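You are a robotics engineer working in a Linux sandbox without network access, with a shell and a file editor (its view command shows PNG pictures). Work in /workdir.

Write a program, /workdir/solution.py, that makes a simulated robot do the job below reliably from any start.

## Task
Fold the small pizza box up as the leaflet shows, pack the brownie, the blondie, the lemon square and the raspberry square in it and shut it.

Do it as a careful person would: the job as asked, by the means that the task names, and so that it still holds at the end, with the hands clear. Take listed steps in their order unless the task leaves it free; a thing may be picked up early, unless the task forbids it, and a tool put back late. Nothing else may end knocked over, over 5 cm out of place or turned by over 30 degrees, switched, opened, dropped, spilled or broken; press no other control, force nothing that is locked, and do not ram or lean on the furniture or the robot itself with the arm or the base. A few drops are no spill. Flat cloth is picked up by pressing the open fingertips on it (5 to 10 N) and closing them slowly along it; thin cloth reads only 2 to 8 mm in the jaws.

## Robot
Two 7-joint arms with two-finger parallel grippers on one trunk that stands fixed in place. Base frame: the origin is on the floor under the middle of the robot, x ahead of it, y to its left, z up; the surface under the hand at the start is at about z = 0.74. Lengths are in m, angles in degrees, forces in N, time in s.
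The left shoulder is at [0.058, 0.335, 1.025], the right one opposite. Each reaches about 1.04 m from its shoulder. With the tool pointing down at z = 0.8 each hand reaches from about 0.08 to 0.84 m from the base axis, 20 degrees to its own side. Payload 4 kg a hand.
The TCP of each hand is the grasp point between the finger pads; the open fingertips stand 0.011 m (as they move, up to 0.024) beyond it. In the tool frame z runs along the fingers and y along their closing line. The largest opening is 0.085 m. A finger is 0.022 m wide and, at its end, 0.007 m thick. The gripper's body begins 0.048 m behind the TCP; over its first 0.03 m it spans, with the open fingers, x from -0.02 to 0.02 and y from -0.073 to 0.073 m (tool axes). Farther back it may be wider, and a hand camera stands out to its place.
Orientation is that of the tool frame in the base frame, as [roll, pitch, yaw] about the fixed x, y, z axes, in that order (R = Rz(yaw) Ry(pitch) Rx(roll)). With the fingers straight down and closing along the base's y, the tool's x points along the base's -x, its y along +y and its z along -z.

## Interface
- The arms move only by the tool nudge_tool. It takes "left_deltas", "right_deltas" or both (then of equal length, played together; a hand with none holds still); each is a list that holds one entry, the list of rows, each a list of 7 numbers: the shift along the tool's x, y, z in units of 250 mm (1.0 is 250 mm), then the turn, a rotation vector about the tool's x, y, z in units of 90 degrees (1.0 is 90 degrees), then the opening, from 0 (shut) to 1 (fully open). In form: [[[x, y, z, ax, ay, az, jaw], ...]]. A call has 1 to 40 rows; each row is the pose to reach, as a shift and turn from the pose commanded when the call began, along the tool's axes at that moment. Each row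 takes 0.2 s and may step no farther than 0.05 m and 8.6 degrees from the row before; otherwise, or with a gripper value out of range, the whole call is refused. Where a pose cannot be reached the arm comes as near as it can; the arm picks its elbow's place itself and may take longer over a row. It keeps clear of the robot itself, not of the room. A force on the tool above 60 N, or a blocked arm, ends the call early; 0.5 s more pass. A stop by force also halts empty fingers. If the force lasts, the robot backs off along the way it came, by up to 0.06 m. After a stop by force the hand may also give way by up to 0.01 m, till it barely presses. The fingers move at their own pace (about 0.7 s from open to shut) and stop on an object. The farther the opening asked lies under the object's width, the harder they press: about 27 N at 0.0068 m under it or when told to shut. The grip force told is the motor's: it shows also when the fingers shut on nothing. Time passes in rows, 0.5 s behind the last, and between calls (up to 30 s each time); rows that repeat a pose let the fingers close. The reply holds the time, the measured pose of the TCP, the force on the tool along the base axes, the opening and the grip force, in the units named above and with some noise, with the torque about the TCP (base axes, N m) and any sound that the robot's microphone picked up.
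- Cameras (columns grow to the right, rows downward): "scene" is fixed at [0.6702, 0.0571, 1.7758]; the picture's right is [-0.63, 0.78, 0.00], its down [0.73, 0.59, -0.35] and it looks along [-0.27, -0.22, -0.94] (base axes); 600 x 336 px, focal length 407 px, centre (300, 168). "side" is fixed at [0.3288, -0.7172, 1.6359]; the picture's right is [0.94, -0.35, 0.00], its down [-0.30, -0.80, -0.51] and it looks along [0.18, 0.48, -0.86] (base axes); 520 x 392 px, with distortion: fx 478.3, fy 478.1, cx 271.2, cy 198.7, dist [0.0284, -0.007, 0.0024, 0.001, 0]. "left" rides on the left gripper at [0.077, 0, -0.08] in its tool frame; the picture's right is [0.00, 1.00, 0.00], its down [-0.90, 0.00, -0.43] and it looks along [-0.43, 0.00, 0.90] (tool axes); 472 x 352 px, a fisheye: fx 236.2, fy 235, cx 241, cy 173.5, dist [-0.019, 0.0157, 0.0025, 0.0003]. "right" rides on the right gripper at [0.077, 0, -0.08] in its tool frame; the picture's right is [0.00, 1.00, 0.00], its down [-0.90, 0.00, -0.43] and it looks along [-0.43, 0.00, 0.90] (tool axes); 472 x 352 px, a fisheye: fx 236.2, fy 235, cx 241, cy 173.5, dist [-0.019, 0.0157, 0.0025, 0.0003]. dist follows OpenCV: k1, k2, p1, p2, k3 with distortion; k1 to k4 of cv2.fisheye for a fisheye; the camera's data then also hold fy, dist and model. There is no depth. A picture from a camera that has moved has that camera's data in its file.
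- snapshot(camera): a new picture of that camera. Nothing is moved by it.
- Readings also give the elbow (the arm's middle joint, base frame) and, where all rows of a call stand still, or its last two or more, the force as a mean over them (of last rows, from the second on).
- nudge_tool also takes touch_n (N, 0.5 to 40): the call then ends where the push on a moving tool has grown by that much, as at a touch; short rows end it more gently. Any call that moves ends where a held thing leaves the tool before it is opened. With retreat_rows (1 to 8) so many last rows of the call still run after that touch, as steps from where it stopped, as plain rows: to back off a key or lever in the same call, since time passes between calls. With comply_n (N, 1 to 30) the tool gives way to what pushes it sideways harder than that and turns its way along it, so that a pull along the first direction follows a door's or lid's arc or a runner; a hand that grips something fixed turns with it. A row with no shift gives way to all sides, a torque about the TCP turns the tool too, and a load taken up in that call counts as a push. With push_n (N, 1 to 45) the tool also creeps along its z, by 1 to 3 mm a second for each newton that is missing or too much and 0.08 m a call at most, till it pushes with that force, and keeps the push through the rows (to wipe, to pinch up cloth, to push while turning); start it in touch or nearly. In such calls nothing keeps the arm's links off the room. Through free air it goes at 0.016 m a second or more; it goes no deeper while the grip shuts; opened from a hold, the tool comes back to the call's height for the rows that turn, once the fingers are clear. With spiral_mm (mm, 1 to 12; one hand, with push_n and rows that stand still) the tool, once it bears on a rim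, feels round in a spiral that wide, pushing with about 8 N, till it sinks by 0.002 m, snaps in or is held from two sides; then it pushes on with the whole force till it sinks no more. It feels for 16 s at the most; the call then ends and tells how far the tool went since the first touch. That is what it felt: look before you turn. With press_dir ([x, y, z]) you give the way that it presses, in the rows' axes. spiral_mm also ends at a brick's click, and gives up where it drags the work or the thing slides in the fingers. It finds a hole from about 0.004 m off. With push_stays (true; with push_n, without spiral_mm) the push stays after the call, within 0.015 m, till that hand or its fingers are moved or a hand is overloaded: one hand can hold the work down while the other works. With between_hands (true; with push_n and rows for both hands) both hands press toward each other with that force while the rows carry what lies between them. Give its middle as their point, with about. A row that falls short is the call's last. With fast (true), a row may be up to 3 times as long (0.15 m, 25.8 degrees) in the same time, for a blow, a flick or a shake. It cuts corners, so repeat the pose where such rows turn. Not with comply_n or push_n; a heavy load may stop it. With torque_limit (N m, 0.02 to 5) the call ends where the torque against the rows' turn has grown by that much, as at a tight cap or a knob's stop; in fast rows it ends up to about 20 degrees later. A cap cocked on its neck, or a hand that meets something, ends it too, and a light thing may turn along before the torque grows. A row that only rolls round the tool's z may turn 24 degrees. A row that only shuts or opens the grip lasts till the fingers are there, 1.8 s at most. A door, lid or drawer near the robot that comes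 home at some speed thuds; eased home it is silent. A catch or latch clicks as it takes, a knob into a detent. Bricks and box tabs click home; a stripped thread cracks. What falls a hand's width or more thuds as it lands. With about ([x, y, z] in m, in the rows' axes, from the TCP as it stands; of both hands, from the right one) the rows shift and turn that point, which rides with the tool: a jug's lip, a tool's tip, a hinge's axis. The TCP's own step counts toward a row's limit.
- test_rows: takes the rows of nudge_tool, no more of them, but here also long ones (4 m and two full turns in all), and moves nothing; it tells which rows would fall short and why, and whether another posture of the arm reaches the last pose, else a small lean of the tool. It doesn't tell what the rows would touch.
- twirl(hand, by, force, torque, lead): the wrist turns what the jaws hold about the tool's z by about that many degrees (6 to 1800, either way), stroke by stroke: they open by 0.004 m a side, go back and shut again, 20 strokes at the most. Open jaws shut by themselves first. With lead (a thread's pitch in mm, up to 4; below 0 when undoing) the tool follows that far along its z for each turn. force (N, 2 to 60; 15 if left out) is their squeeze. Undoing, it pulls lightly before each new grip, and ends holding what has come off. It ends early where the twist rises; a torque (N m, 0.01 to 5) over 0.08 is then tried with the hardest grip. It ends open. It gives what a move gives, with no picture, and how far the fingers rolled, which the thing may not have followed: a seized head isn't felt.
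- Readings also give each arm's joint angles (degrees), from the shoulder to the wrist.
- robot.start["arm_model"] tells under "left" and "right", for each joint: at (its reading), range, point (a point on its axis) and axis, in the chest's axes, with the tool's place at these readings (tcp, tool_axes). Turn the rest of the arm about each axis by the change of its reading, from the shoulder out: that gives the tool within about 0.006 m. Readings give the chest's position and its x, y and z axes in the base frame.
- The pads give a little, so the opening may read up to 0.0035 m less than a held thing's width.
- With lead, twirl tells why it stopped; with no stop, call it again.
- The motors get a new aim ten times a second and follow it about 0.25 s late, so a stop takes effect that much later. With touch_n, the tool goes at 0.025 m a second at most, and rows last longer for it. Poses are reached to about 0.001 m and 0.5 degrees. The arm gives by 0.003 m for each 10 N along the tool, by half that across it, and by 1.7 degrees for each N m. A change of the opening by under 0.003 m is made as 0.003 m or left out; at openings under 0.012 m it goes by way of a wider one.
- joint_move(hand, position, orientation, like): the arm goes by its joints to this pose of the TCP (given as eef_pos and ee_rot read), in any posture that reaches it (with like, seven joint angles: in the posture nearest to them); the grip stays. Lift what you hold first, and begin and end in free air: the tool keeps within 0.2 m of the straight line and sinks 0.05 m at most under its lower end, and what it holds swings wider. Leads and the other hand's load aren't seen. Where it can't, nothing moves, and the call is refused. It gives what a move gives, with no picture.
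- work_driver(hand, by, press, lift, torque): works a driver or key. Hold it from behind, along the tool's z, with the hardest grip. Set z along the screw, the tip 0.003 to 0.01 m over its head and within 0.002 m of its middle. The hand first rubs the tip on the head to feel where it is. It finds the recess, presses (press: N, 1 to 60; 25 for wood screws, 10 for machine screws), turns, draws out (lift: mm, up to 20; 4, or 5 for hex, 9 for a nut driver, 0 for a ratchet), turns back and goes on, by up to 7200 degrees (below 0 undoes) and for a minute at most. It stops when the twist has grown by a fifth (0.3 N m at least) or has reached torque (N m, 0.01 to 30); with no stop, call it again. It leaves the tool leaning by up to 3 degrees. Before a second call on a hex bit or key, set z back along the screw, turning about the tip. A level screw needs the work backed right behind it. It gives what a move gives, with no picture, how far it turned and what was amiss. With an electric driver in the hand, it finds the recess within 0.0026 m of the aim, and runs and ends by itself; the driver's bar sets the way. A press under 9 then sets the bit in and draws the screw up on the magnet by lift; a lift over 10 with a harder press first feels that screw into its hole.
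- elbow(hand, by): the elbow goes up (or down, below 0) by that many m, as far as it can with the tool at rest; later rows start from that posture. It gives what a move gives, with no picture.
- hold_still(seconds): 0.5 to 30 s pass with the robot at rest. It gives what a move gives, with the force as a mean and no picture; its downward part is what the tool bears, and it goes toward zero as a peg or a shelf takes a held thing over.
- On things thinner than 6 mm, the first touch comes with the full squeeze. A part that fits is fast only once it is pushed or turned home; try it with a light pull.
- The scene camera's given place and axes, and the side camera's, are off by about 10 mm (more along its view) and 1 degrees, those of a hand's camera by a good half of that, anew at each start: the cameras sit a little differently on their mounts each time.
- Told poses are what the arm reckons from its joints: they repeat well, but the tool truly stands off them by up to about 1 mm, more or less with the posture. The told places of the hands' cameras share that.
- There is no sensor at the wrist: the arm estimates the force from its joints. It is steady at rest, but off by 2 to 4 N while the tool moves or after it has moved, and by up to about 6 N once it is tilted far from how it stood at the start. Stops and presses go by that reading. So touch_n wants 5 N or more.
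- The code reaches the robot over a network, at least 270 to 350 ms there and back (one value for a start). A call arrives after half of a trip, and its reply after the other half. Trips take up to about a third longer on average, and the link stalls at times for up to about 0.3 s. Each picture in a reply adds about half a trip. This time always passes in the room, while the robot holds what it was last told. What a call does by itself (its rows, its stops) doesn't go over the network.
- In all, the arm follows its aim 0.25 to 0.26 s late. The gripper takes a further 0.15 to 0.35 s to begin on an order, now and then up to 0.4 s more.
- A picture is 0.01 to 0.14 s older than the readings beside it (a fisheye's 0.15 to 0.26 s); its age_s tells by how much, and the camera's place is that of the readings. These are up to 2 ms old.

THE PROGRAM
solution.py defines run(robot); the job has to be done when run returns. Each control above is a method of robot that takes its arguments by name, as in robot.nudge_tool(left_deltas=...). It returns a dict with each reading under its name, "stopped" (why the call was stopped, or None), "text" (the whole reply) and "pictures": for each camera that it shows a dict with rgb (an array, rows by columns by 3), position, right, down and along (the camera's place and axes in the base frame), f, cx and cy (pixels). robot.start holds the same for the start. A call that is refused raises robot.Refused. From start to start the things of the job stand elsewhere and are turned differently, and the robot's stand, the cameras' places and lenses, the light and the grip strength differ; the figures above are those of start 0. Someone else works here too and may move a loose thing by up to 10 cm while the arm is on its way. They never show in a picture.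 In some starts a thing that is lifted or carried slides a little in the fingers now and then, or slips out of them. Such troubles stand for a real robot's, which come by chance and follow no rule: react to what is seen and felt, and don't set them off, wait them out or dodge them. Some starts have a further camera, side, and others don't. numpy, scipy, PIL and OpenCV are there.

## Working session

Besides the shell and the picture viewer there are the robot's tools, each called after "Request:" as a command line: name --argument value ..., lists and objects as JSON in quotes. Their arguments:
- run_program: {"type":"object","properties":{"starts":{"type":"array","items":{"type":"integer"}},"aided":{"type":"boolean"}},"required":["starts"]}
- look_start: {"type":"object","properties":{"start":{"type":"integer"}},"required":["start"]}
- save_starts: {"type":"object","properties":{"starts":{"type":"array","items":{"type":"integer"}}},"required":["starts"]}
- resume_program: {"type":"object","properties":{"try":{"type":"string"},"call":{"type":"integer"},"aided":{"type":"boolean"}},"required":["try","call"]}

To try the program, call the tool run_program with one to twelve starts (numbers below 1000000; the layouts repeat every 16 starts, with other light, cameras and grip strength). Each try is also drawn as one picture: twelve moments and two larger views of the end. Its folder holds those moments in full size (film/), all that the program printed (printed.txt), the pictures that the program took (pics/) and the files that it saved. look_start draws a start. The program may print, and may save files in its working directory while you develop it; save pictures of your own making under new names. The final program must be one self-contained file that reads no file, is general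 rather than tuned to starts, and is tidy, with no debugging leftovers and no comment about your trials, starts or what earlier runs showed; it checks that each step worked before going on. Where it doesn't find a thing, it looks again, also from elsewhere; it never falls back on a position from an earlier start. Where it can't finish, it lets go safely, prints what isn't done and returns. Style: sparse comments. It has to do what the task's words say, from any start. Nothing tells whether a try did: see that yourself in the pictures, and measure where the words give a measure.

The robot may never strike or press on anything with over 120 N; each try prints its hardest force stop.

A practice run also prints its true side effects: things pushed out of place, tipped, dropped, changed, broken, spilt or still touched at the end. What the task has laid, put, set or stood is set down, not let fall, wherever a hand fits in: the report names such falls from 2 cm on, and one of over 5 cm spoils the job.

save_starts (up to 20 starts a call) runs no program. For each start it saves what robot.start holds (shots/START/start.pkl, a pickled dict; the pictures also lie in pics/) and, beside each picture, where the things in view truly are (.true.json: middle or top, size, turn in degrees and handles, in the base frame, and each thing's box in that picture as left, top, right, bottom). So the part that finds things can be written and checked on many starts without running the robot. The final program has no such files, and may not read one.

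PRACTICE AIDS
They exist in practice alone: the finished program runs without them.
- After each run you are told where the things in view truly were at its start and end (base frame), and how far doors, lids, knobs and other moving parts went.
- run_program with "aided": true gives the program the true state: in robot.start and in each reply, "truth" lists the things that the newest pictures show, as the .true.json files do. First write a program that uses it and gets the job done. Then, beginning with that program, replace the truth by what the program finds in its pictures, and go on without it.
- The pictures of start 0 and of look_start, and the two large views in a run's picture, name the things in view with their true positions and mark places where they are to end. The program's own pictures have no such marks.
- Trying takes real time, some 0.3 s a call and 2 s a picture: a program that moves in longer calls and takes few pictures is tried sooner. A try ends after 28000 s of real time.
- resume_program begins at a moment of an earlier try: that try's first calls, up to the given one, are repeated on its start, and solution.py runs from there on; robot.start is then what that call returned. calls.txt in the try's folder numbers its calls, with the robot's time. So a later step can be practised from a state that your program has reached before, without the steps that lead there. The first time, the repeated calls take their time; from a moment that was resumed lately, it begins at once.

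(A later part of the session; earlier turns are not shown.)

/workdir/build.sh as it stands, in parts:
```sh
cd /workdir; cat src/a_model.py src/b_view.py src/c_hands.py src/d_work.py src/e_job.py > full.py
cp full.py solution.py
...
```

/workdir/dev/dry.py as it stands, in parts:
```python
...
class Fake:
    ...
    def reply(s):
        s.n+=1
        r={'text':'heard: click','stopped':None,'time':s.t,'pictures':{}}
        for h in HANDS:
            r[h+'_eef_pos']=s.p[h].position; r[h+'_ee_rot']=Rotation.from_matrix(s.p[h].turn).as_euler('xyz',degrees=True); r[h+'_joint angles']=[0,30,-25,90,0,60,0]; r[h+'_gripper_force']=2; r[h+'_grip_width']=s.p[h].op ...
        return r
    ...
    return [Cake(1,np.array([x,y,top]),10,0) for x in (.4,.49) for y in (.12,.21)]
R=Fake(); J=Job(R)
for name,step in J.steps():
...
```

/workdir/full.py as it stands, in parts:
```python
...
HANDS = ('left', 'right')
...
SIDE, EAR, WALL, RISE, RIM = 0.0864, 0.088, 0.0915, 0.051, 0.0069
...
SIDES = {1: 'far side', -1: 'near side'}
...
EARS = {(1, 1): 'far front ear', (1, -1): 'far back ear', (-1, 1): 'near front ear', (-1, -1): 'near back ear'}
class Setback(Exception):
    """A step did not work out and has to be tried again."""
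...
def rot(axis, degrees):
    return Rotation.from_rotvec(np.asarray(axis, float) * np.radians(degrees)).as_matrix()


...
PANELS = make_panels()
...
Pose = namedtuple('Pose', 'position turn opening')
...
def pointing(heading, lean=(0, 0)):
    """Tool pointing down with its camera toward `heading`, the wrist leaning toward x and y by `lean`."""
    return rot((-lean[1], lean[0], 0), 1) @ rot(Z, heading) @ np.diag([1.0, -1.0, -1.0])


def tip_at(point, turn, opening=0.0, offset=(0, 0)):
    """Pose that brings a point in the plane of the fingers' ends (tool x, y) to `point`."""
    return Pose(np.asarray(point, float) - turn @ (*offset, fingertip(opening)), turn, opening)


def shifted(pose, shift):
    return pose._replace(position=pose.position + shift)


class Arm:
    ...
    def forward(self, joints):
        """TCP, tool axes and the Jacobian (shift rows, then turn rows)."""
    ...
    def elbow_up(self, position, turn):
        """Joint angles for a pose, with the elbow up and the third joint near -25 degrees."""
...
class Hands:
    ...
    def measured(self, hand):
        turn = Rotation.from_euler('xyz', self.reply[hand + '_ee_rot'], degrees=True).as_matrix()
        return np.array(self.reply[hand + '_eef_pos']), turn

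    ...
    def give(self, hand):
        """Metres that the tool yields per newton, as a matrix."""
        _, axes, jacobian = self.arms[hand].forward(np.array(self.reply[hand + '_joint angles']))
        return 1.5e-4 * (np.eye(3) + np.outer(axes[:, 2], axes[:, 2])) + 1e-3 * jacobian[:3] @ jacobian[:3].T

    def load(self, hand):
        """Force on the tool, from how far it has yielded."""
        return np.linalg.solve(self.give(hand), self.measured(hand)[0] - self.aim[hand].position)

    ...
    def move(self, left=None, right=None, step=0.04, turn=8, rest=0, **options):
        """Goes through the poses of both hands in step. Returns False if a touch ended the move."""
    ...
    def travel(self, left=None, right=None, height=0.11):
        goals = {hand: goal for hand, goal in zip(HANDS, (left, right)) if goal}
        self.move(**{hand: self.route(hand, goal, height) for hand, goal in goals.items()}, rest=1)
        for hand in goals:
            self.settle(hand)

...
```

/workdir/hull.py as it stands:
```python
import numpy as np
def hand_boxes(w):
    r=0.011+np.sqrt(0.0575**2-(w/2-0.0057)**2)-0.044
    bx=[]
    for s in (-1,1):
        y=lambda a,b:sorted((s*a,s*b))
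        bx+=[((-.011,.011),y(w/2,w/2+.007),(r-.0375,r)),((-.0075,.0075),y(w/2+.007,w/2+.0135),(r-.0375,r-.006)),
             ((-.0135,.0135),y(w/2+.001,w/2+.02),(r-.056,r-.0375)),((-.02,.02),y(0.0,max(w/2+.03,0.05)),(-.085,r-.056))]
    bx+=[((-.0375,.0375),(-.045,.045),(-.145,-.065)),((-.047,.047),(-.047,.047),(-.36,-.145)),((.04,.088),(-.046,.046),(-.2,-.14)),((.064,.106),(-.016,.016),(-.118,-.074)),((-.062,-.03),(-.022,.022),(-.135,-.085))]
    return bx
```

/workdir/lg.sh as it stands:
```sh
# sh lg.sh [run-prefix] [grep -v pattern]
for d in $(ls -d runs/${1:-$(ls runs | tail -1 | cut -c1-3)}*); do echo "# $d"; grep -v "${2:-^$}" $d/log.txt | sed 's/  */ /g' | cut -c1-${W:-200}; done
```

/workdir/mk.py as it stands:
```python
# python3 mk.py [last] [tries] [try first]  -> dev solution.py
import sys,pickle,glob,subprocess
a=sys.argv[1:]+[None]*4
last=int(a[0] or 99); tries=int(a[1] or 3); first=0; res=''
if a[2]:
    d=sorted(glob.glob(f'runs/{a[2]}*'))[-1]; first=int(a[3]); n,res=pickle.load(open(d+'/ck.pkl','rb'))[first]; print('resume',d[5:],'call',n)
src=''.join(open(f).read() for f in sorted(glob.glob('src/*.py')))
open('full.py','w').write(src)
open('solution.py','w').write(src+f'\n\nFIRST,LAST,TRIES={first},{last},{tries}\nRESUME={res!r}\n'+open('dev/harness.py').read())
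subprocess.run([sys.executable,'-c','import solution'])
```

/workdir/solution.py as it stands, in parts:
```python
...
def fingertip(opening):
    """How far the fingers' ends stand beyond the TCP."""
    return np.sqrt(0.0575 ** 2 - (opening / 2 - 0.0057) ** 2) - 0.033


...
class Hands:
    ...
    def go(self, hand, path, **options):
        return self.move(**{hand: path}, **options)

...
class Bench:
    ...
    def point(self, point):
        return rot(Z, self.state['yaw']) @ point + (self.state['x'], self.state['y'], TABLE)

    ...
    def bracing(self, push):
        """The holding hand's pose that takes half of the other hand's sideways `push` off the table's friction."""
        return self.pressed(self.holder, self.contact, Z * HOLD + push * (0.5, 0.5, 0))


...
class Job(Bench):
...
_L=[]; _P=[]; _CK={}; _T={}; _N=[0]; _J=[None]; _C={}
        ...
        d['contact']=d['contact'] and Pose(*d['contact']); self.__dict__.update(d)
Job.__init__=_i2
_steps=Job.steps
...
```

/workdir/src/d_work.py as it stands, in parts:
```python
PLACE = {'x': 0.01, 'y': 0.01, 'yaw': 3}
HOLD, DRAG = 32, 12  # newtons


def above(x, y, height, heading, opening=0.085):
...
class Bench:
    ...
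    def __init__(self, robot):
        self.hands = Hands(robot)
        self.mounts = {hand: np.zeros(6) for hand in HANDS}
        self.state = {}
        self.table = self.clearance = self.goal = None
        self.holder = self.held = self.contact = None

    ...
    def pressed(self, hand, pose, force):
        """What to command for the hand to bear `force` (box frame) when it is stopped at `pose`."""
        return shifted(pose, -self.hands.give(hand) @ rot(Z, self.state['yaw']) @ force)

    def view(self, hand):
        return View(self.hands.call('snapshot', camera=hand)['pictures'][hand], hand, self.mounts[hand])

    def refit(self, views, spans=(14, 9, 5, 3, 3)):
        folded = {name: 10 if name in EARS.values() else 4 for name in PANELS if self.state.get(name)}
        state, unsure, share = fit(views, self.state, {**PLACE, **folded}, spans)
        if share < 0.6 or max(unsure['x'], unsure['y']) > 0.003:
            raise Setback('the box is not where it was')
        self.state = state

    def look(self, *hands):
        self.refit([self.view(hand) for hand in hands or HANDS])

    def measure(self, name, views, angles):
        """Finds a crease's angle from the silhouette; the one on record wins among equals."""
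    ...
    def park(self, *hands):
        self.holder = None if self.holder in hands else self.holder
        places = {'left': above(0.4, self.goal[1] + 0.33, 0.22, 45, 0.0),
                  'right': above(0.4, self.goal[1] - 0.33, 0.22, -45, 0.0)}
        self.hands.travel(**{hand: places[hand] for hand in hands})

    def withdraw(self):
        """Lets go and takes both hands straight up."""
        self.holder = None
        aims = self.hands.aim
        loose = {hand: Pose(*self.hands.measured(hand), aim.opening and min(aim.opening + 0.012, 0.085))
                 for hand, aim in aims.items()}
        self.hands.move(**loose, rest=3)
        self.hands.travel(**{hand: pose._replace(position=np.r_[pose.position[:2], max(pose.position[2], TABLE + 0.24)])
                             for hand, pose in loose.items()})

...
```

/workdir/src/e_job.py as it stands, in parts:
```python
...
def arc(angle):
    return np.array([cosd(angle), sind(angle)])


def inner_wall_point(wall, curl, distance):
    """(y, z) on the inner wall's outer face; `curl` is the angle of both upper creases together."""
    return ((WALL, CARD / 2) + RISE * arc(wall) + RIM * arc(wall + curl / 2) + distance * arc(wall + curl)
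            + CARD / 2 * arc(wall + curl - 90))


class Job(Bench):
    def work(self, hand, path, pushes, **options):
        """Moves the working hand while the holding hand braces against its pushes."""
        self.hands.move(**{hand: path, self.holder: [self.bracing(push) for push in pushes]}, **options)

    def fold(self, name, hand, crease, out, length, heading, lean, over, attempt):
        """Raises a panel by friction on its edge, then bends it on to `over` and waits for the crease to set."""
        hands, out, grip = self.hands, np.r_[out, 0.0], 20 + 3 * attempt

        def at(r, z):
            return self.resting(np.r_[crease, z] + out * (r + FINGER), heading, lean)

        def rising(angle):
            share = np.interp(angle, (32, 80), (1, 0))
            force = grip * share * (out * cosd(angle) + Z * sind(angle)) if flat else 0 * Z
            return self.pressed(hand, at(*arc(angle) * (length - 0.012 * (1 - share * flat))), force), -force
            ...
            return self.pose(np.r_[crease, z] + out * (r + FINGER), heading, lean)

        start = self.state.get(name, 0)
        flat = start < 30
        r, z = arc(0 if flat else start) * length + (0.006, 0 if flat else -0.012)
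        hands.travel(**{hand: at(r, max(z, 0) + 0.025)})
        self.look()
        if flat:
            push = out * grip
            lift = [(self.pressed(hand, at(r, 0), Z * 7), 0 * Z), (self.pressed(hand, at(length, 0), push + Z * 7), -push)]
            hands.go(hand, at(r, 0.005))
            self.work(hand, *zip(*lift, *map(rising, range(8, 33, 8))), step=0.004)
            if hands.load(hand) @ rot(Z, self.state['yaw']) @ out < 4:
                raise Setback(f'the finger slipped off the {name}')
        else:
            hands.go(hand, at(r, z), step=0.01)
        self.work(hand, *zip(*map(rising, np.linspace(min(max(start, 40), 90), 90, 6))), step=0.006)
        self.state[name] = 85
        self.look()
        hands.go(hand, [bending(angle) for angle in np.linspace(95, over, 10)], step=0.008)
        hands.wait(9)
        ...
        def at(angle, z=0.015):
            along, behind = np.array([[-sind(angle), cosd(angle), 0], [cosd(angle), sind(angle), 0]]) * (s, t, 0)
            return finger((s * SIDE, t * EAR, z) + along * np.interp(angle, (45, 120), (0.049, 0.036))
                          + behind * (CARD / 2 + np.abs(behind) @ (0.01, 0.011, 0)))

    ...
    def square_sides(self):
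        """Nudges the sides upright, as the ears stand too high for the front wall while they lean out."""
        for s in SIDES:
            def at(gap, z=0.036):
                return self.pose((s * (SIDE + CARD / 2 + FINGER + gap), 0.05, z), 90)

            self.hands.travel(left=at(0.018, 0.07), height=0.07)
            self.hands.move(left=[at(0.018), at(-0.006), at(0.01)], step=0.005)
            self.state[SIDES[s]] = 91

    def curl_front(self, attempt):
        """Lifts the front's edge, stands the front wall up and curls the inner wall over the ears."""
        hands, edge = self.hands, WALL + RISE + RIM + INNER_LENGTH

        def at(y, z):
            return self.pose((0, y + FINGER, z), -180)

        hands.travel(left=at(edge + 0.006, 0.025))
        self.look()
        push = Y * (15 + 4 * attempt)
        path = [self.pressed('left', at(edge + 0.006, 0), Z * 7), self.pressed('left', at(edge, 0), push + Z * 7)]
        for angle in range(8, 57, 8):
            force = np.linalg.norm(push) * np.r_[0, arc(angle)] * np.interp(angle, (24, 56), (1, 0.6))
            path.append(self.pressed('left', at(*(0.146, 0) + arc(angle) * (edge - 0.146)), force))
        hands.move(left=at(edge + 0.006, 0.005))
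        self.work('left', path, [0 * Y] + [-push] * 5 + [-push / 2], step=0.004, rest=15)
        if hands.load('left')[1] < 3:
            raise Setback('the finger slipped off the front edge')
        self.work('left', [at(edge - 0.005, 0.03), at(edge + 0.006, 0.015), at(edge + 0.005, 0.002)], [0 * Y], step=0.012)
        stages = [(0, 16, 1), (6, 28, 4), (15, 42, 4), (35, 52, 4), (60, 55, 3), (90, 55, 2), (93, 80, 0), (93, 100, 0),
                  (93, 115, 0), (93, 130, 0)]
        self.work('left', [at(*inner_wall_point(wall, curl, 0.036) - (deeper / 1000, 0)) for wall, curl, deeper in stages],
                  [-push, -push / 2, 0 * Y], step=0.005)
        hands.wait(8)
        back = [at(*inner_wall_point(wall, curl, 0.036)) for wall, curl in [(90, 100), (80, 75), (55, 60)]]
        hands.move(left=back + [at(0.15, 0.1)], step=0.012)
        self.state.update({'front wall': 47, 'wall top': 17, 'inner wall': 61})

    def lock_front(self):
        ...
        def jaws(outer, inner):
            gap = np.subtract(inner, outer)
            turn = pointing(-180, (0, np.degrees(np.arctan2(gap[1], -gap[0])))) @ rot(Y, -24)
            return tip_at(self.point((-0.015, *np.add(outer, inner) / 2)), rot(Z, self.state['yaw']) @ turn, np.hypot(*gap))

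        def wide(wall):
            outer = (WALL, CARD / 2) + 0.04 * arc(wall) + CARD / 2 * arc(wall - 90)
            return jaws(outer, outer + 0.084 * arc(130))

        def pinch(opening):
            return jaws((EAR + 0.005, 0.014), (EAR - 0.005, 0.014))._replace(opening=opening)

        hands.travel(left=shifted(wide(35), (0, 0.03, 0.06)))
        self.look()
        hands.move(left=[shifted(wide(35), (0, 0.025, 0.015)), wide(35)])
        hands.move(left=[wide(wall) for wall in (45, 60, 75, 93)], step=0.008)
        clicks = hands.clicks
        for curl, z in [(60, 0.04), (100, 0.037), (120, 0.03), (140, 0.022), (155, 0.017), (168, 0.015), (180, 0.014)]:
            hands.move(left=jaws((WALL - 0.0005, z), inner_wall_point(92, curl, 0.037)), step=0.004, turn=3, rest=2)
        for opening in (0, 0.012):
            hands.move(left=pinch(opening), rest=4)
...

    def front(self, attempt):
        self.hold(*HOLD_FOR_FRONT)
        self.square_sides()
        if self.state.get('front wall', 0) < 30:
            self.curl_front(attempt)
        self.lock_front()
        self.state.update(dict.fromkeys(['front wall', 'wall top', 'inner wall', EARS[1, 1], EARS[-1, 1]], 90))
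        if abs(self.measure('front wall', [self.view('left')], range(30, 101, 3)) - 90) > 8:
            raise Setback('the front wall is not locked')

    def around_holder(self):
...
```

```bash
cd /workdir && python3 - <<'EOF'
p='src/e_job.py'; s=open(p).read()
s=s.replace("push = Y * (15 + 4 * attempt)","push = Y * (19 + 3 * attempt)")
s=s.replace('''        self.square_sides()
        if self.state.get('front wall', 0) < 30:
            self.curl_front(attempt)
''','''        if self.state.get('front wall', 0) < 30:
            self.curl_front(attempt)
        self.square_sides()
''')
a=s.index("        hands.travel(left=shifted(wide(35), (0, 0.03, 0.06)))"); b=s.index("    def front(self")
s=s[:a]+'''        approach = [shifted(wide(35), (0, 0.03, 0.06)), shifted(wide(35), (0, 0.025, 0.015))]
        raising = [wide(wall) for wall in (35, 45, 60, 75, 93)]
        closing = [jaws((WALL - 0.0005, z), inner_wall_point(92, curl, 0.037)) for curl, z in
                   [(60, 0.04), (100, 0.037), (120, 0.03), (140, 0.022), (155, 0.017), (168, 0.015), (180, 0.014)]]
        hands.travel(left=approach[0])
        self.look()
        hands.move(left=[approach[1], raising[0]])
        hands.move(left=raising, step=0.008)
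        clicks = hands.clicks
        for pose in closing:
            hands.move(left=pose, step=0.004, turn=3, rest=2)
        for _ in range(5):
            hands.move(left=pinch(0), rest=12)
            gap = hands.reply['left_grip_width']
            hands.move(left=pinch(gap + 0.002), rest=4)
            if gap < 0.0135:
                break
        self.holder = None
        top = self.pose((0.06, 0.087, 0.056), -90)
        hands.travel(right=shifted(top, Z * 0.02), height=0.08)
        for force in (36, 42, 48):
            hands.move(right=[top, self.pressed('right', top, Z * force)], step=0.004, rest=1)
            for opening in (0, 0.0105):
                hands.move(left=pinch(opening), rest=4)
            if hands.clicks > clicks:
                break
        hands.move(right=[top, shifted(top, Z * 0.04)], step=0.012)
        self.park('right')
        if hands.clicks == clicks:
            hands.move(left=(approach + raising + closing)[::-1], step=0.008, turn=5)
            raise Setback('the tabs did not click')
        hands.move(left=pinch(0.04), rest=3)
        hands.travel(left=self.pose((0, 0.08, 0.14), -90, opening=0.04))

'''+s[b:]
s=s.replace('''"""Nudges the sides upright, as the ears stand too high for the front wall while they lean out."""''','''"""Nudges the sides upright, which lowers the ears so that the wall's top can come down on them."""''')
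s=s.replace("self.hands.travel(left=at(0.018, 0.07), height=0.07)","self.hands.travel(left=at(0.018, 0.07), height=0.1)")
open(p,'w').write(s)
p='src/d_work.py'; s=open(p).read()
old=s[s.index("        aims = self.hands.aim\n"):s.index("        self.hands.move(**loose, rest=3)")]
s=s.replace(old,'''        widths = {hand: self.hands.reply[hand + '_grip_width'] for hand in HANDS}
        loose = {hand: Pose(*self.hands.measured(hand), min(width + 0.012, 0.085) * (width > 0.003))
                 for hand, width in widths.items()}
''')
open(p,'w').write(s)
EOF
python3 mk.py 12 1 036 8
```

```text
resume 036_start0 call 147
```

Request:
resume_program --try "036_start0" --call 147 --aided true

```text
start 0: the program ran to its end; ended at 561 s after 64 calls; force stops 0; side effects: bake box lid is still touched; picture: runs/037_start0/film.png
truly, at the start (base frame, m): small pizza box middle [0.404, -0.208, 0.741], turned -162.0 degrees; brownie middle [0.428, 0.1, 0.762], turned 12.0 degrees; small pizza box inside top [0.404, -0.209, 0.743], turned -162.0 degrees; blondie middle [0.513, 0.114, 0.762], turned 5.0 degrees; lemon square middle [0.412, 0.199, 0.762], turned 7.0 degrees; raspberry square middle [0.497, 0.213, 0.762], turned 14.0 degrees; small pizza box left side middle [0.51, -0.172, 0.741], turned to 0.0 degrees (shut 90.0, open 0.0); small pizza box left back ear middle [0.547, -0.283, 0.741], turned to 0.0 degrees (shut 90.0, open 0.0); small pizza box back wall middle [0.441, -0.319, 0.741], turned to -0.0 degrees (shut 90.0, open 0.0); small pizza box left front ear middle [0.473, -0.061, 0.741], turned to -0.0 degrees (shut 90.0, open 0.0); small pizza box front wall middle [0.367, -0.096, 0.741], turned to -0.0 degrees (shut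 90.0, open 0.0); pizza box leaflet middle [0.76, -0.247, 0.873], turned -80.0 degrees; small pizza box left lid wing middle [0.574, -0.396, 0.741], turned to 0.0 degrees (shut 90.0, open 0.0); small pizza box wall top middle [0.358, -0.069, 0.741], turned to -0.0 degrees (shut 90.0, open 0.0); small pizza box right side middle [0.297, -0.243, 0.741], turned to 0.0 degrees (shut 90.0, open 0.0); small pizza box lid middle [0.476, -0.425, 0.741], turned to 0.0 degrees (shut 90.0, open 0.0)
truly, at the end (base frame, m): small pizza box middle [0.435, -0.19, 0.742], turned -179.0 degrees; brownie middle [0.449, 0.123, 0.762], turned 12.0 degrees; small pizza box inside top [0.435, -0.191, 0.743], turned -179.0 degrees; blondie middle [0.513, 0.114, 0.762], turned 5.0 degrees; lemon square middle [0.412, 0.199, 0.762], turned 7.0 degrees; raspberry square middle [0.497, 0.213, 0.762], turned 14.0 degrees; small pizza box lid middle [0.44, -0.419, 0.741], turned to 0.0 degrees (shut 90.0, open 0.0); small pizza box right lid wing middle [0.339, -0.424, 0.743], turned to 4.0 degrees (shut 90.0, open 0.0); small pizza box left lid wing middle [0.519, -0.42, 0.761], turned to 101.2 degrees (shut 90.0, open 0.0); small pizza box back wall middle [0.438, -0.307, 0.742], turned to -0.0 degrees (shut 90.0, open 0.0); small pizza box right back ear middle [0.38, -0.279, 0.766], turned to 89.7 degrees (shut 90.0, open 0.0); small pizza box lid flap middle [0.443, -0.526, 0.742], turned to 0.1 degrees (shut 90.0, open 0.0); small pizza box left back ear middle [0.495, -0.276, 0.766], turned to 91.0 degrees (shut 90.0, open 0.0); small pizza box right side middle [0.35, -0.192, 0.767], turned to 91.5 degrees (shut 90.0, open 0.0); small pizza box left side middle [0.521, -0.188, 0.767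], turned to 91.5 degrees (shut 90.0, open 0.0); small pizza box inner wall middle [0.433, -0.105, 0.767], turned to 87.3 degrees (shut 90.0, open 0.0)
truly, parts that move: small pizza box left side turns from 90 (shut) to 0 (open) degrees: 0 at the start, 0 to 91.9 on the way, 91.5 at the end; small pizza box left back ear turns from 90 (shut) to 0 (open) degrees: 0 at the start, 0 to 91.2 on the way, 91 at the end; small pizza box back wall turns from 90 (shut) to 0 (open) degrees: -0 at the start, -0.1 to -0 on the way, -0 at the end; small pizza box left front ear turns from 90 (shut) to 0 (open) degrees: -0 at the start, -40 to 149.7 on the way, 89.6 at the end; small pizza box front wall turns from 90 (shut) to 0 (open) degrees: -0 at the start, -0 to 90.7 on the way, 89.5 at the end; small pizza box left lid wing turns from 90 (shut) to 0 (open) degrees: 0 at the start, 0 to 169.2 on the way, 101.2 at the end; small pizza box wall top turns from 90 (shut) to 0 (open) degrees: -0 at the start, -0 to 91.9 on the way, 91.9 at the end; small pizza box right side turns from 90 (shut) to 0 (open) degrees: 0 at the start, 0 to 94.4 on the way, 91.5 at the end
```

```bash
cd /workdir; sh lg.sh
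```

```text
# runs/037_start0
=== 8 front wall (attempt 0) call 147 t=380
[149] 389s travel<curl_front R[0,-2,26] brow=[0.449, 0.123, 0.762]/12.0
 fit p1 err -0.6 -0.7 0.3 sh0.92 
[152] 391s curl_front<front R[0,-2,26] 
[153] 400s curl_front<front L[-2,9,6] R[0,-7,26] iw=33 wt=20
[154] 402s curl_front<front R[0,-2,26] iw=14 wt=7
[155] 410s curl_front<front R[0,-2,26] iw=35 wt=23 fw=91 nfe=93 ffe=92
[156] 413s curl_front<front L[-1,-2,5] R[0,-2,26] iw=62 wt=72
[157] 422s curl_front<front R[0,-2,26] wt=74 fw=87 nfe=89 ffe=89
[158] 426s curl_front<front R[0,-2,27] iw=34 wt=42 fw=49
[161] 438s square_sides<front R[-2,-2,27] x=0.434 yaw=2 fs=92
[163] 445s square_sides<front R[0,-3,27] x=0.437 yaw=1 ns=92
 fit p3 err -0.7 -0.2 0.2 sh0.91 wt=19/42 iw=61/34
[168] 457s lock_front<front R[0,-2,27] 
[169] 460s lock_front<front L[-1,10,2] R[0,-3,27] gl=0.0853/2.1 fw=90
[170] 462s lock_front<front R[0,-6,27] gl=0.0528/1.7 y=-0.190 nfe=92 ffe=92
[171] 465s lock_front<front L[-2,3,6] R[0,-5,27] gl=0.0447/2.5 wt=58 iw=45 nfe=90 ffe=90
[172] 468s lock_front<front L[0,3,5] R[-2,-1,6] gl=0.0409/0.6 wt=67 iw=55
 !! stopped in row 5 (left hand): the held thing left the tool; the commanded pose is now the measured one
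[173] 470s lock_front<front gl=0.0331/1.6 wt=75 iw=66 fw=86
 !! stopped in row 5 (left hand): the held thing left the tool; the commanded pose is now the measured one
[174] 472s lock_front<front R[1,-6,30] gl=0.0244/1.4 wt=81 iw=76
[175] 474s lock_front<front R[1,-6,30] gl=0.0191/6.8 iw=84 fw=89
[176] 475s lock_front<front L[0,-5,7] R[1,-6,30] gl=0.0165/17.6 iw=94 wt=76
[177] 479s lock_front<front L[-3,-1,10] R[1,-5,30] gl=0.0093/15.2 iw=109 wt=71
[178] 481s lock_front<front R[1,-5,30] 
[179] 486s travel<lock_front x=0.435
[180] 489s lock_front<front R[0,-2,31] wt=91 iw=88
 !! heard: click, click
[181] 491s lock_front<front L[2,4,4] R[0,-2,31] gl=0.0096/26.6 
[182] 492s lock_front<front R[1,-2,31] gl=0.0107/0.3 
[183] 494s lock_front<front 
[184] 498s travel<park gl=0.0104/0.4 
[185] 500s lock_front<front 
 fit p4 err 1.2 2.8 0.3 sh1.00 fw=95/90
 MEASURE front wall 95 true 90
=== 9 far wing (attempt 0) call 187 t=505
[188] 510s travel<park gl=0.0000/18.5 
 fit p6 err -0.5 -0.8 0.3 sh0.97 
[192] 520s hold<wing L[-3,5,31] 
 fit p8 err -1.4 -0.3 0.5 sh0.97 
[196] 526s fold<wing L[-3,5,31] 
[197] 530s fold<wing L[-11,4,32] R[16,0,0] fw=24
[198] 532s fold<wing L[-2,4,31] R[10,0,16] fw=74
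 fit p10 err 0.4 -0.3 0.3 sh0.84 
[201] 536s fold<wing L[-3,4,31] fw=167
[202] 546s fold<wing L[-3,4,31] 
[203] 548s fold<wing L[-3,4,31] fw=101
 fit p12 err -0.5 -0.7 0.3 sh1.00 
 MEASURE far wing 102 true 101
=== 10 near wing (attempt 0) call 206 t=551
 fit p14 err -1.1 -0.3 0.4 sh0.94 
[210] 557s fold<wing L[-2,3,30] 
[211] 561s fold<wing nw=4
 !! stopped in row 14 (left hand): the arm was blocked; the commanded pose is now the measured one
 SETBACK the arm was stopped
END yaw=1 tilt=0 bw=-0 nbe=90 ns=92 fbe=91 fs=92 lid=0 nw=4 fw=90 nfe=90 wt=92 ffe=90 iw=87 fw=101 flap=0 t=561 cpu=2
```

```bash
cd /workdir && cat > t.py <<'EOF'
import pickle
exec(open('full.py').read())
np.set_printoptions(suppress=True, precision=4, linewidth=200)
start=pickle.load(open('shots/0/start.pkl','rb'))
def C(hand,pose):
    a=Arm(start,hand); q=a.elbow_up(pose.position,pose.turn); _,ax,J=a.forward(q)
    return 1.5e-4*(np.eye(3)+np.outer(ax[:,2],ax[:,2]))+1e-3*J[:3]@J[:3].T,q,J
for hand,p,h,l in [('left',(.44,-.41,.743),-90,(0,38)),('left',(.40,-.19,.743),-180,(-4,24)),('right',(.44,-.24,.743),0,(0,-25))]:
    c,q,J=C(hand,tip_at(p,pointing(h,l))); print(q.round())
    for F in [(0,0,32),(-10,0,32),(10,0,32),(0,10,32),(0,-10,32)]: print(F,(c@F*1000).round(1),np.linalg.norm(c@F).round(4),(J[:3].T@F).round(1))
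EOF
python3 t.py; grep -h -i "blocked" runs/*/log.txt runs/*/printed.txt | cut -c1-250 | head
```

```text
[ 44.  72. -27.  54.   2.  27.  42.]
(0, 0, 32) [ 7.1 -8.5 34.4] 0.0362 [  0.  -24.9  -8.  -12.   -1.9  -4.5   0. ]
(-10, 0, 32) [ -3.9 -10.8  32.2] 0.0342 [  7.3 -23.1 -12.   -7.9  -2.9  -2.4   0. ]
(10, 0, 32) [18.  -6.2 36.7] 0.0413 [ -7.3 -26.8  -4.  -16.1  -0.8  -6.6   0. ]
(0, 10, 32) [ 9.4 -2.8 31.8] 0.0333 [ -3.8 -23.1  -5.1  -9.5  -1.1  -2.7   0. ]
(0, -10, 32) [  4.8 -14.2  37.1] 0.04 [  3.8 -26.8 -10.9 -14.5  -2.6  -6.3   0. ]
[ 33.  53. -29.  95.  35.  17. 101.]
(0, 0, 32) [ 4.7 -7.4 23.1] 0.0247 [  0.  -17.9  -6.6  -8.7  -0.   -4.1  -0. ]
(-10, 0, 32) [-3.6 -8.7 21.6] 0.0235 [  5.1 -15.7 -10.9  -4.4  -0.9  -3.5  -0. ]
(10, 0, 32) [13.1 -6.  24.5] 0.0285 [ -5.1 -20.1  -2.4 -12.9   0.9  -4.6  -0. ]
(0, 10, 32) [ 6.1 -0.9 20.8] 0.0217 [ -3.4 -16.5  -2.9  -5.2   0.1  -1.3  -0. ]
(0, -10, 32) [  3.4 -13.8  25.4] 0.0291 [  3.4 -19.3 -10.4 -12.2  -0.2  -6.8  -0. ]
[-26.  45. -25. 118. -19.  24.  24.]
(0, 0, 32) [ 3.6 -0.4 13.2] 0.0137 [ 0.  -9.9 -5.6 -2.8 -1.6  1.7 -0. ]
(-10, 0, 32) [-2.8  0.9 12. ] 0.0124 [ 0.8 -7.5 -5.4  3.2 -1.   4.5 -0. ]
(10, 0, 32) [10.1 -1.8 14.3] 0.0176 [ -0.8 -12.2  -5.7  -8.7  -2.1  -1.1   0. ]
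(0, 10, 32) [ 2.3  5.2 13. ] 0.0142 [  3.8  -8.7 -10.   -1.8  -2.6   2.8  -0. ]
(0, -10, 32) [ 5.  -6.  13.3] 0.0154 [ -3.8 -11.   -1.2  -3.8  -0.5   0.6  -0. ]
     !! stopped in row 14 (left hand): the arm was blocked; the commanded pose is now the measured one
```

```bash
cd /workdir && python3 - <<'EOF'
p='src/e_job.py'; s=open(p).read()
s=s.replace(" * np.r_[0, arc(angle)] * np.interp(angle, (24, 56), (1, 0.6))"," * np.r_[0, arc(min(angle, 40))]")
s=s.replace('''        self.state.update(dict.fromkeys(['front wall', 'wall top', 'inner wall', EARS[1, 1], EARS[-1, 1]], 90))
        if abs(self.measure('front wall', [self.view('left')], range(30, 101, 3)) - 90) > 8:
            raise Setback('the front wall is not locked')
''','''        locked = ['front wall', 'wall top', 'inner wall', EARS[1, 1], EARS[-1, 1], *SIDES.values()]
        self.state.update(dict.fromkeys(locked, 90))
        if self.measure('front wall', [self.view('left')], range(30, 91, 3)) < 78:
            raise Setback('the front wall is not locked')
        self.state.update(dict.fromkeys(locked, 90))
        self.fixed.update(locked)
''')
open(p,'w').write(s)
p='src/d_work.py'; s=open(p).read()
s=s.replace("        self.state = {}\n","        self.state, self.fixed = {}, set()\n")
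s=s.replace("for name in PANELS if self.state.get(name)}","for name in PANELS\n                  if self.state.get(name) and name not in self.fixed}")
s=s.replace('''        return shifted(pose, -self.hands.give(hand) @ rot(Z, self.state['yaw']) @ force)
''','''        give = self.hands.give(hand) @ rot(Z, self.state['yaw']) @ force
        return shifted(pose, -give / max(1, np.linalg.norm(give) / MOST_GIVE))
''')
s=s.replace("HOLD, DRAG = 32, 12  # newtons\n","HOLD, DRAG = 32, 12  # newtons\nMOST_GIVE = 0.034  # an arm that stays much farther behind its aim counts as blocked\n")
open(p,'w').write(s)
EOF
python3 dev/dry.py .45 -.23 .404 -.208 18 | grep -v gap; python3 mk.py 17 1 037 10
```

```text
find the box 11; slide it into place 15; near side 43; far side 49; far back ear 30; near back ear 30; near front ear 41; far front ear 24; front wall 132; far wing 45; near wing 30; flap 33; back wall 42; cake 1 29; cake 2 29; cake 3 28; cake 4 28; shut the lid 70; 
total 712.6000000000136 197
('find the box', 'j7 left', 'travel<ready', 481) 4 (-180, -9)
('find the box', 'j7 right', 'travel<ready', 481) 4 (-180, 9)
('far front ear', 'far left', 'travel<ear', 481) 0.014 [ 0.588 -0.14   0.834]
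('front wall', 'far left', 'travel<square_sides', 481) -0.001 [ 0.563 -0.18   0.864]
('front wall', 'far left', 'square_sides<front', 809) 0.005 [ 0.563 -0.18   0.829]
('cake 1', 'far left', 'travel<pack', 481) -0.018 [ 0.485 -0.265  0.874]
('cake 1', 'far left', 'pack', 1002) -0.011 [ 0.485 -0.265  0.831]
('cake 1', 'far left', 'pack', 1003) -0.004 [ 0.485 -0.265  0.778]
('cake 1', 'far left', 'pack', 1004) -0.004 [ 0.485 -0.265  0.771]
resume 037_start0 call 206
```

Request:
resume_program --try "037_start0" --call 206 --aided true

```text
start 0: the program ran to its end; ended at 561 s after 5 calls; force stops 0; side effects: bake box lid is still touched; picture: runs/038_start0/film.png
truly, at the start (base frame, m): small pizza box middle [0.404, -0.208, 0.741], turned -162.0 degrees; brownie middle [0.428, 0.1, 0.762], turned 12.0 degrees; small pizza box inside top [0.404, -0.209, 0.743], turned -162.0 degrees; blondie middle [0.513, 0.114, 0.762], turned 5.0 degrees; lemon square middle [0.412, 0.199, 0.762], turned 7.0 degrees; raspberry square middle [0.497, 0.213, 0.762], turned 14.0 degrees; small pizza box left side middle [0.51, -0.172, 0.741], turned to 0.0 degrees (shut 90.0, open 0.0); small pizza box left back ear middle [0.547, -0.283, 0.741], turned to 0.0 degrees (shut 90.0, open 0.0); small pizza box back wall middle [0.441, -0.319, 0.741], turned to -0.0 degrees (shut 90.0, open 0.0); small pizza box left front ear middle [0.473, -0.061, 0.741], turned to -0.0 degrees (shut 90.0, open 0.0); small pizza box front wall middle [0.367, -0.096, 0.741], turned to -0.0 degrees (shut 90.0, open 0.0); pizza box leaflet middle [0.76, -0.247, 0.873], turned -80.0 degrees; small pizza box left lid wing middle [0.574, -0.396, 0.741], turned to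 0.0 degrees (shut 90.0, open 0.0); small pizza box wall top middle [0.358, -0.069, 0.741], turned to -0.0 degrees (shut 90.0, open 0.0); small pizza box right side middle [0.297, -0.243, 0.741], turned to 0.0 degrees (shut 90.0, open 0.0); small pizza box lid middle [0.476, -0.425, 0.741], turned to 0.0 degrees (shut 90.0, open 0.0)
truly, at the end (base frame, m): small pizza box middle [0.435, -0.189, 0.742], turned -179.0 degrees; brownie middle [0.449, 0.123, 0.762], turned 12.0 degrees; small pizza box inside top [0.435, -0.191, 0.743], turned -179.0 degrees; blondie middle [0.513, 0.114, 0.762], turned 5.0 degrees; lemon square middle [0.412, 0.199, 0.762], turned 7.0 degrees; raspberry square middle [0.497, 0.213, 0.762], turned 14.0 degrees; small pizza box lid middle [0.44, -0.419, 0.741], turned to 0.1 degrees (shut 90.0, open 0.0); small pizza box right lid wing middle [0.338, -0.424, 0.743], turned to 3.2 degrees (shut 90.0, open 0.0); small pizza box left lid wing middle [0.518, -0.42, 0.761], turned to 101.3 degrees (shut 90.0, open 0.0); small pizza box back wall middle [0.438, -0.307, 0.742], turned to -0.1 degrees (shut 90.0, open 0.0); small pizza box lid flap middle [0.443, -0.526, 0.742], turned to 0.1 degrees (shut 90.0, open 0.0); small pizza box left back ear middle [0.494, -0.276, 0.766], turned to 91.0 degrees (shut 90.0, open 0.0); small pizza box right side middle [0.349, -0.191, 0.767], turned to 91.5 degrees (shut 90.0, open 0.0); small pizza box left side middle [0.521, -0.187, 0.767], turned to 91.5 degrees (shut 90.0, open 0.0); small pizza box inner wall middle [0.433, -0.105, 0.767], turned to 87.3 degrees (shut 90.0, open 0.0); small pizza box wall top middle [0.433, -0.101, 0.792], turned to 91.9 degrees (shut 90.0, open 0.0)
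truly, parts that move: small pizza box left side turns from 90 (shut) to 0 (open) degrees: 0 at the start, 0 to 91.9 on the way, 91.5 at the end; small pizza box left back ear turns from 90 (shut) to 0 (open) degrees: 0 at the start, 0 to 91.1 on the way, 91 at the end; small pizza box back wall turns from 90 (shut) to 0 (open) degrees: -0 at the start, -0.1 to -0 on the way, -0.1 at the end; small pizza box left front ear turns from 90 (shut) to 0 (open) degrees: -0 at the start, -0 to 92.4 on the way, 89.6 at the end; small pizza box front wall turns from 90 (shut) to 0 (open) degrees: -0 at the start, -0 to 90.7 on the way, 89.5 at the end; small pizza box left lid wing turns from 90 (shut) to 0 (open) degrees: 0 at the start, 0 to 169.2 on the way, 101.3 at the end; small pizza box wall top turns from 90 (shut) to 0 (open) degrees: -0 at the start, -0 to 91.9 on the way, 91.9 at the end; small pizza box right side turns from 90 (shut) to 0 (open) degrees: 0 at the start, 0 to 91.9 on the way, 91.5 at the end
```

```bash
cd /workdir; sh lg.sh
```

```text
# runs/038_start0
=== 10 near wing (attempt 0) call 206 t=552
 fit p1 err -0.8 -0.3 0.3 sh0.96 
[210] 557s fold<wing L[-2,2,30] 
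[211] 561s fold<wing L[4,4,26] nw=3
 SETBACK the finger slipped off the near wing
END yaw=1 tilt=0 bw=-0 nbe=90 ns=92 fbe=91 fs=92 lid=0 nw=3 fw=90 nfe=90 wt=92 ffe=90 iw=87 fw=101 flap=0 t=561 cpu=1
```

```bash
cd /workdir && cat > dev/stepwise.py <<'EOF'
def _work(self, hand, path, pushes, **o):
    rest=o.pop('rest',0)
    for i,p in enumerate(path):
        self.hands.move(**{hand:p, self.holder:self.bracing(pushes[min(i,len(pushes)-1)])}, rest=rest*(i==len(path)-1), **o)
        pos,R=self.hands.measured(hand); B=rot(Z,self.state['yaw'])
        tip=(pos+R[:,2]*fingertip(0)-self.point((0,0,0)))@B
        _L.append(f'      tip {tip*1000} load {self.hands.load(hand)@B} lag {(pos-p.position)@B*1000} tilt {Rotation.from_matrix(R@p.turn.T).as_rotvec(degrees=True).round(1)} q {np.round(self.hands.reply[hand+"_joint angles"])}')
Job.work=_work
np.set_printoptions(precision=1)
EOF
python3 mk.py 10 1 037 10; cat dev/stepwise.py >> solution.py
```

```text
resume 037_start0 call 206
```

Request:
resume_program --try "037_start0" --call 206 --aided true

```text
start 0: the program ran to its end; ended at 565 s after 10 calls; force stops 0; side effects: bake box lid is still touched; picture: runs/039_start0/film.png
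truly, at the start (base frame, m): small pizza box middle [0.404, -0.208, 0.741], turned -162.0 degrees; brownie middle [0.428, 0.1, 0.762], turned 12.0 degrees; small pizza box inside top [0.404, -0.209, 0.743], turned -162.0 degrees; blondie middle [0.513, 0.114, 0.762], turned 5.0 degrees; lemon square middle [0.412, 0.199, 0.762], turned 7.0 degrees; raspberry square middle [0.497, 0.213, 0.762], turned 14.0 degrees; small pizza box left side middle [0.51, -0.172, 0.741], turned to 0.0 degrees (shut 90.0, open 0.0); small pizza box left back ear middle [0.547, -0.283, 0.741], turned to 0.0 degrees (shut 90.0, open 0.0); small pizza box back wall middle [0.441, -0.319, 0.741], turned to -0.0 degrees (shut 90.0, open 0.0); small pizza box left front ear middle [0.473, -0.061, 0.741], turned to -0.0 degrees (shut 90.0, open 0.0); small pizza box front wall middle [0.367, -0.096, 0.741], turned to -0.0 degrees (shut 90.0, open 0.0); pizza box leaflet middle [0.76, -0.247, 0.873], turned -80.0 degrees; small pizza box left lid wing middle [0.574, -0.396, 0.741], turned to 0.0 degrees (shut 90.0, open 0.0); small pizza box wall top middle [0.358, -0.069, 0.741], turned to -0.0 degrees (shut 90.0, open 0.0); small pizza box right side middle [0.297, -0.243, 0.741], turned to 0.0 degrees (shut 90.0, open 0.0); small pizza box lid middle [0.476, -0.425, 0.741], turned to 0.0 degrees (shut 90.0, open 0.0)
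truly, at the end (base frame, m): small pizza box middle [0.435, -0.189, 0.742], turned -179.0 degrees; brownie middle [0.449, 0.123, 0.762], turned 12.0 degrees; small pizza box inside top [0.435, -0.191, 0.743], turned -179.0 degrees; blondie middle [0.513, 0.114, 0.762], turned 5.0 degrees; lemon square middle [0.412, 0.199, 0.762], turned 7.0 degrees; raspberry square middle [0.497, 0.213, 0.762], turned 14.0 degrees; small pizza box lid middle [0.44, -0.419, 0.741], turned to 0.1 degrees (shut 90.0, open 0.0); small pizza box right lid wing middle [0.338, -0.424, 0.742], turned to 2.7 degrees (shut 90.0, open 0.0); small pizza box left lid wing middle [0.518, -0.42, 0.761], turned to 101.2 degrees (shut 90.0, open 0.0); small pizza box back wall middle [0.438, -0.307, 0.742], turned to -0.1 degrees (shut 90.0, open 0.0); small pizza box lid flap middle [0.443, -0.526, 0.742], turned to 0.1 degrees (shut 90.0, open 0.0); small pizza box left back ear middle [0.494, -0.276, 0.766], turned to 91.0 degrees (shut 90.0, open 0.0); small pizza box right side middle [0.349, -0.191, 0.767], turned to 91.5 degrees (shut 90.0, open 0.0); small pizza box left side middle [0.521, -0.187, 0.767], turned to 91.5 degrees (shut 90.0, open 0.0); small pizza box inner wall middle [0.433, -0.105, 0.767], turned to 87.3 degrees (shut 90.0, open 0.0); small pizza box wall top middle [0.433, -0.101, 0.792], turned to 91.9 degrees (shut 90.0, open 0.0)
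truly, parts that move: small pizza box left side turns from 90 (shut) to 0 (open) degrees: 0 at the start, 0 to 91.5 on the way, 91.5 at the end; small pizza box left back ear turns from 90 (shut) to 0 (open) degrees: 0 at the start, 0 to 91 on the way, 91 at the end; small pizza box back wall turns from 90 (shut) to 0 (open) degrees: -0 at the start, -0.1 to -0 on the way, -0.1 at the end; small pizza box left front ear turns from 90 (shut) to 0 (open) degrees: -0 at the start, -0 to -0 on the way, -0 at the end; small pizza box front wall turns from 90 (shut) to 0 (open) degrees: -0 at the start, -0 to -0 on the way, -0 at the end; small pizza box left lid wing turns from 90 (shut) to 0 (open) degrees: 0 at the start, 0 to 101.3 on the way, 101.2 at the end; small pizza box wall top turns from 90 (shut) to 0 (open) degrees: -0 at the start, -0 to 91.9 on the way, 91.9 at the end; small pizza box right side turns from 90 (shut) to 0 (open) degrees: 0 at the start, 0 to 91.5 on the way, 91.5 at the end
```

```bash
cd /workdir; sh lg.sh
```

```text
# runs/039_start0
=== 10 near wing (attempt 0) call 206 t=552
 fit p1 err -1.1 -0.4 0.4 sh0.95 
[210] 557s fold<wing L[-2,3,31] 
[211] 558s fold<wing L[-2,4,30] R[-2,0,9] 
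 tip [-138.2 -225.2 3. ] load [-0.2 1.1 6. ] lag [0.1 0.4 2.1] tilt [ 0.1 0. -0.1] q [-34. 36. 6. 133. -37. 29. -14.]
[212] 560s fold<wing L[5,4,27] R[-12,-2,5] 
 tip [-129.1 -227.2 3.1] load [-12.5 -0.5 4.7] lag [-5.6 1.2 1. ] tilt [ 0.2 0.8 -0.3] q [-32. 36. 7. 130. -36. 31. -17.]
[213] 561s fold<wing L[5,4,26] R[-12,-2,0] nw=7
 tip [-128.3 -227.2 8.1] load [-11.5 -0.4 -1.7] lag [-5.5 1.5 -1.4] tilt [ 0.3 1. -0.2] q [-31. 35. 8. 130. -35. 33. -18.]
[214] 562s fold<wing L[4,4,26] R[-13,-2,-2] nw=12
 tip [-127.6 -227.2 12.1] load [-11.6 -1. -3.9] lag [-5.6 1.3 -2.1] tilt [ 0.3 1. -0.2] q [-31. 35. 9. 130. -35. 34. -19.]
[215] 564s fold<wing L[4,3,26] R[-11,-2,-3] nw=18
 tip [-125.5 -227.1 16.3] load [-9.9 -0.7 -5. ] lag [-5. 1.3 -2.5] tilt [-0.1 0.9 0.1] q [-30. 34. 9. 130. -34. 34. -20.]
[216] 565s fold<wing L[4,3,26] nw=3
 tip [-118.4 -227.6 23. ] load [-0.2 0.9 0.3] lag [-0.2 0.5 0. ] tilt [-0.2 -0. 0.2] q [-29. 33. 9. 129. -34. 35. -20.]
 SETBACK the finger slipped off the near wing
END yaw=1 tilt=0 bw=-0 nbe=90 ns=92 fbe=91 fs=92 lid=0 nw=3 fw=90 nfe=90 wt=92 ffe=90 iw=87 fw=101 flap=0 t=565 cpu=1
```

```bash
cd /workdir && python3 - <<'EOF'
p='src/e_job.py'; s=open(p).read()
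s=s.replace('''    def fold(self, name''','''    def press_edge(self, hand, edge, push):
        """Slides the finger along the table against an edge, and corrects the box's place by where it stops."""
        out = rot(Z, self.state['yaw']) @ push / np.linalg.norm(push)
        clear = shifted(edge, out * 0.006)
        self.hands.go(hand, shifted(clear, Z * 0.005))
        self.work(hand, [self.pressed(hand, clear, Z * 7), self.pressed(hand, edge, push + Z * 7)], [0 * Z, -push],
                  step=0.004)
        error = (self.hands.measured(hand)[0] - edge.position) @ out
        if abs(error) > 0.007:
            raise Setback('the finger missed the edge')
        self.state.update(x=self.state['x'] + error * out[0], y=self.state['y'] + error * out[1])
        self.work(hand, [self.pressed(hand, shifted(edge, out * error), push + Z * 4)], [-push], step=0.004)

    def fold(self, name''')
old=s[s.index("            push = out * grip\n"):s.index("            if hands.load(hand) @ rot")]
s=s.replace(old,'''            self.press_edge(hand, at(length, 0), out * grip)
            self.work(hand, *zip(*map(rising, range(8, 33, 8))), step=0.003)
''')
s=s.replace("20 + 3 * attempt","18 + 3 * attempt")
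old=s[s.index("        path = [self.pressed('left', at(edge + 0.006, 0), Z * 7)"):s.index("        if hands.load('left')[1] < 3")]
s=s.replace(old,'''        self.press_edge('left', at(edge, 0), push)
        path = [self.pressed('left', at(*(0.146, 0) + arc(angle) * (edge - 0.146)), push @ Y * np.r_[0, arc(min(angle, 40))])
                for angle in range(8, 57, 8)]
        self.work('left', path, [-push], step=0.003, rest=15)
''')
open(p,'w').write(s)
EOF
python3 dev/dry.py .45 -.16 .404 -.208 18 2>&1| grep -v gap | tail -3; python3 mk.py 17 1 037 10; sed -i 's/^Job.__init__=_i2/Job.__init__=_i2/' solution.py
```

```text
  File "<string>", line 759, in fold
  File "<string>", line 732, in press_edge
Setback: the finger missed the edge
resume 037_start0 call 206
```

```bash
cd /workdir && sed -i "s/^R=Fake(); J=Job(R)/Job.press_edge=lambda s,hand,edge,push: s.work(hand,[edge],[-push])\nR=Fake(); J=Job(R)/" dev/dry.py && python3 dev/dry.py .45 -.16 .404 -.208 18 2>&1| grep -v gap | tail -3
```

```text
total 703.4000000000127 197
('find the box', 'j7 left', 'travel<ready', 481) 4 (-180, -9)
('find the box', 'j7 right', 'travel<ready', 481) 4 (-180, 9)
```

Request:
resume_program --try "037_start0" --call 206 --aided true

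```text
start 0: the program ran to its end; ended at 736 s after 80 calls; force stops 0; side effects: bake brownie was dropped, not set down; brownie was let fall 7 cm into its place; picture: runs/040_start0/film.png
truly, at the start (base frame, m): small pizza box middle [0.404, -0.208, 0.741], turned -162.0 degrees; brownie middle [0.428, 0.1, 0.762], turned 12.0 degrees; small pizza box inside top [0.404, -0.209, 0.743], turned -162.0 degrees; blondie middle [0.513, 0.114, 0.762], turned 5.0 degrees; lemon square middle [0.412, 0.199, 0.762], turned 7.0 degrees; raspberry square middle [0.497, 0.213, 0.762], turned 14.0 degrees; small pizza box left side middle [0.51, -0.172, 0.741], turned to 0.0 degrees (shut 90.0, open 0.0); small pizza box left back ear middle [0.547, -0.283, 0.741], turned to 0.0 degrees (shut 90.0, open 0.0); small pizza box back wall middle [0.441, -0.319, 0.741], turned to -0.0 degrees (shut 90.0, open 0.0); small pizza box left front ear middle [0.473, -0.061, 0.741], turned to -0.0 degrees (shut 90.0, open 0.0); small pizza box front wall middle [0.367, -0.096, 0.741], turned to -0.0 degrees (shut 90.0, open 0.0); pizza box leaflet middle [0.76, -0.247, 0.873], turned -80.0 degrees; small pizza box left lid wing middle [0.574, -0.396, 0.741], turned to 0.0 degrees (shut 90.0, open 0.0); small pizza box wall top middle [0.358, -0.069, 0.741], turned to -0.0 degrees (shut 90.0, open 0.0); small pizza box right side middle [0.297, -0.243, 0.741], turned to 0.0 degrees (shut 90.0, open 0.0); small pizza box lid middle [0.476, -0.425, 0.741], turned to 0.0 degrees (shut 90.0, open 0.0)
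truly, at the end (base frame, m): small pizza box middle [0.436, -0.195, 0.741], turned -179.0 degrees; brownie middle [0.429, -0.036, 0.752], turned 7.0 degrees; small pizza box inside top [0.436, -0.197, 0.743], turned -179.0 degrees; blondie middle [0.472, -0.232, 0.755], turned -89.0 degrees; lemon square middle [0.412, 0.199, 0.762], turned 7.0 degrees; raspberry square middle [0.497, 0.213, 0.762], turned 14.0 degrees; small pizza box lid flap middle [0.44, -0.493, 0.854], turned to 60.7 degrees (shut 90.0, open 0.0); small pizza box right lid wing middle [0.361, -0.408, 0.818], turned to 101.3 degrees (shut 90.0, open 0.0); small pizza box lid middle [0.439, -0.412, 0.799], turned to -2.1 degrees (shut 90.0, open 0.0); small pizza box left lid wing middle [0.517, -0.406, 0.818], turned to 101.2 degrees (shut 90.0, open 0.0); cooling board middle [0.463, 0.156, 0.745], turned 9.0 degrees; small pizza box back wall middle [0.438, -0.31, 0.753], turned to 25.8 degrees (shut 90.0, open 0.0); small pizza box wall top middle [0.435, -0.107, 0.792], turned to 91.7 degrees (shut 90.0, open 0.0); small pizza box right back ear middle [0.38, -0.285, 0.766], turned to 88.8 degrees (shut 90.0, open 0.0); small pizza box front wall middle [0.435, -0.103, 0.767], turned to 89.5 degrees (shut 90.0, open 0.0); small pizza box inner wall middle [0.435, -0.11, 0.767], turned to 87.5 degrees (shut 90.0, open 0.0)
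truly, parts that move: small pizza box left side turns from 90 (shut) to 0 (open) degrees: 0 at the start, 0 to 91.5 on the way, 91.4 at the end; small pizza box left back ear turns from 90 (shut) to 0 (open) degrees: 0 at the start, 0 to 91 on the way, 89.9 at the end; small pizza box back wall turns from 90 (shut) to 0 (open) degrees: -0 at the start, -0.1 to 90.5 on the way, 25.8 at the end; small pizza box left front ear turns from 90 (shut) to 0 (open) degrees: -0 at the start, -0 to -0 on the way, -0 at the end; small pizza box front wall turns from 90 (shut) to 0 (open) degrees: -0 at the start, -0 to 90.5 on the way, 89.5 at the end; small pizza box left lid wing turns from 90 (shut) to 0 (open) degrees: 0 at the start, 0 to 101.3 on the way, 101.2 at the end; small pizza box wall top turns from 90 (shut) to 0 (open) degrees: -0 at the start, -0 to 91.9 on the way, 91.7 at the end; small pizza box right side turns from 90 (shut) to 0 (open) degrees: 0 at the start, 0 to 91.5 on the way, 91.5 at the end
cake 2: row 1 steps farther than a row can; nothing moved
```

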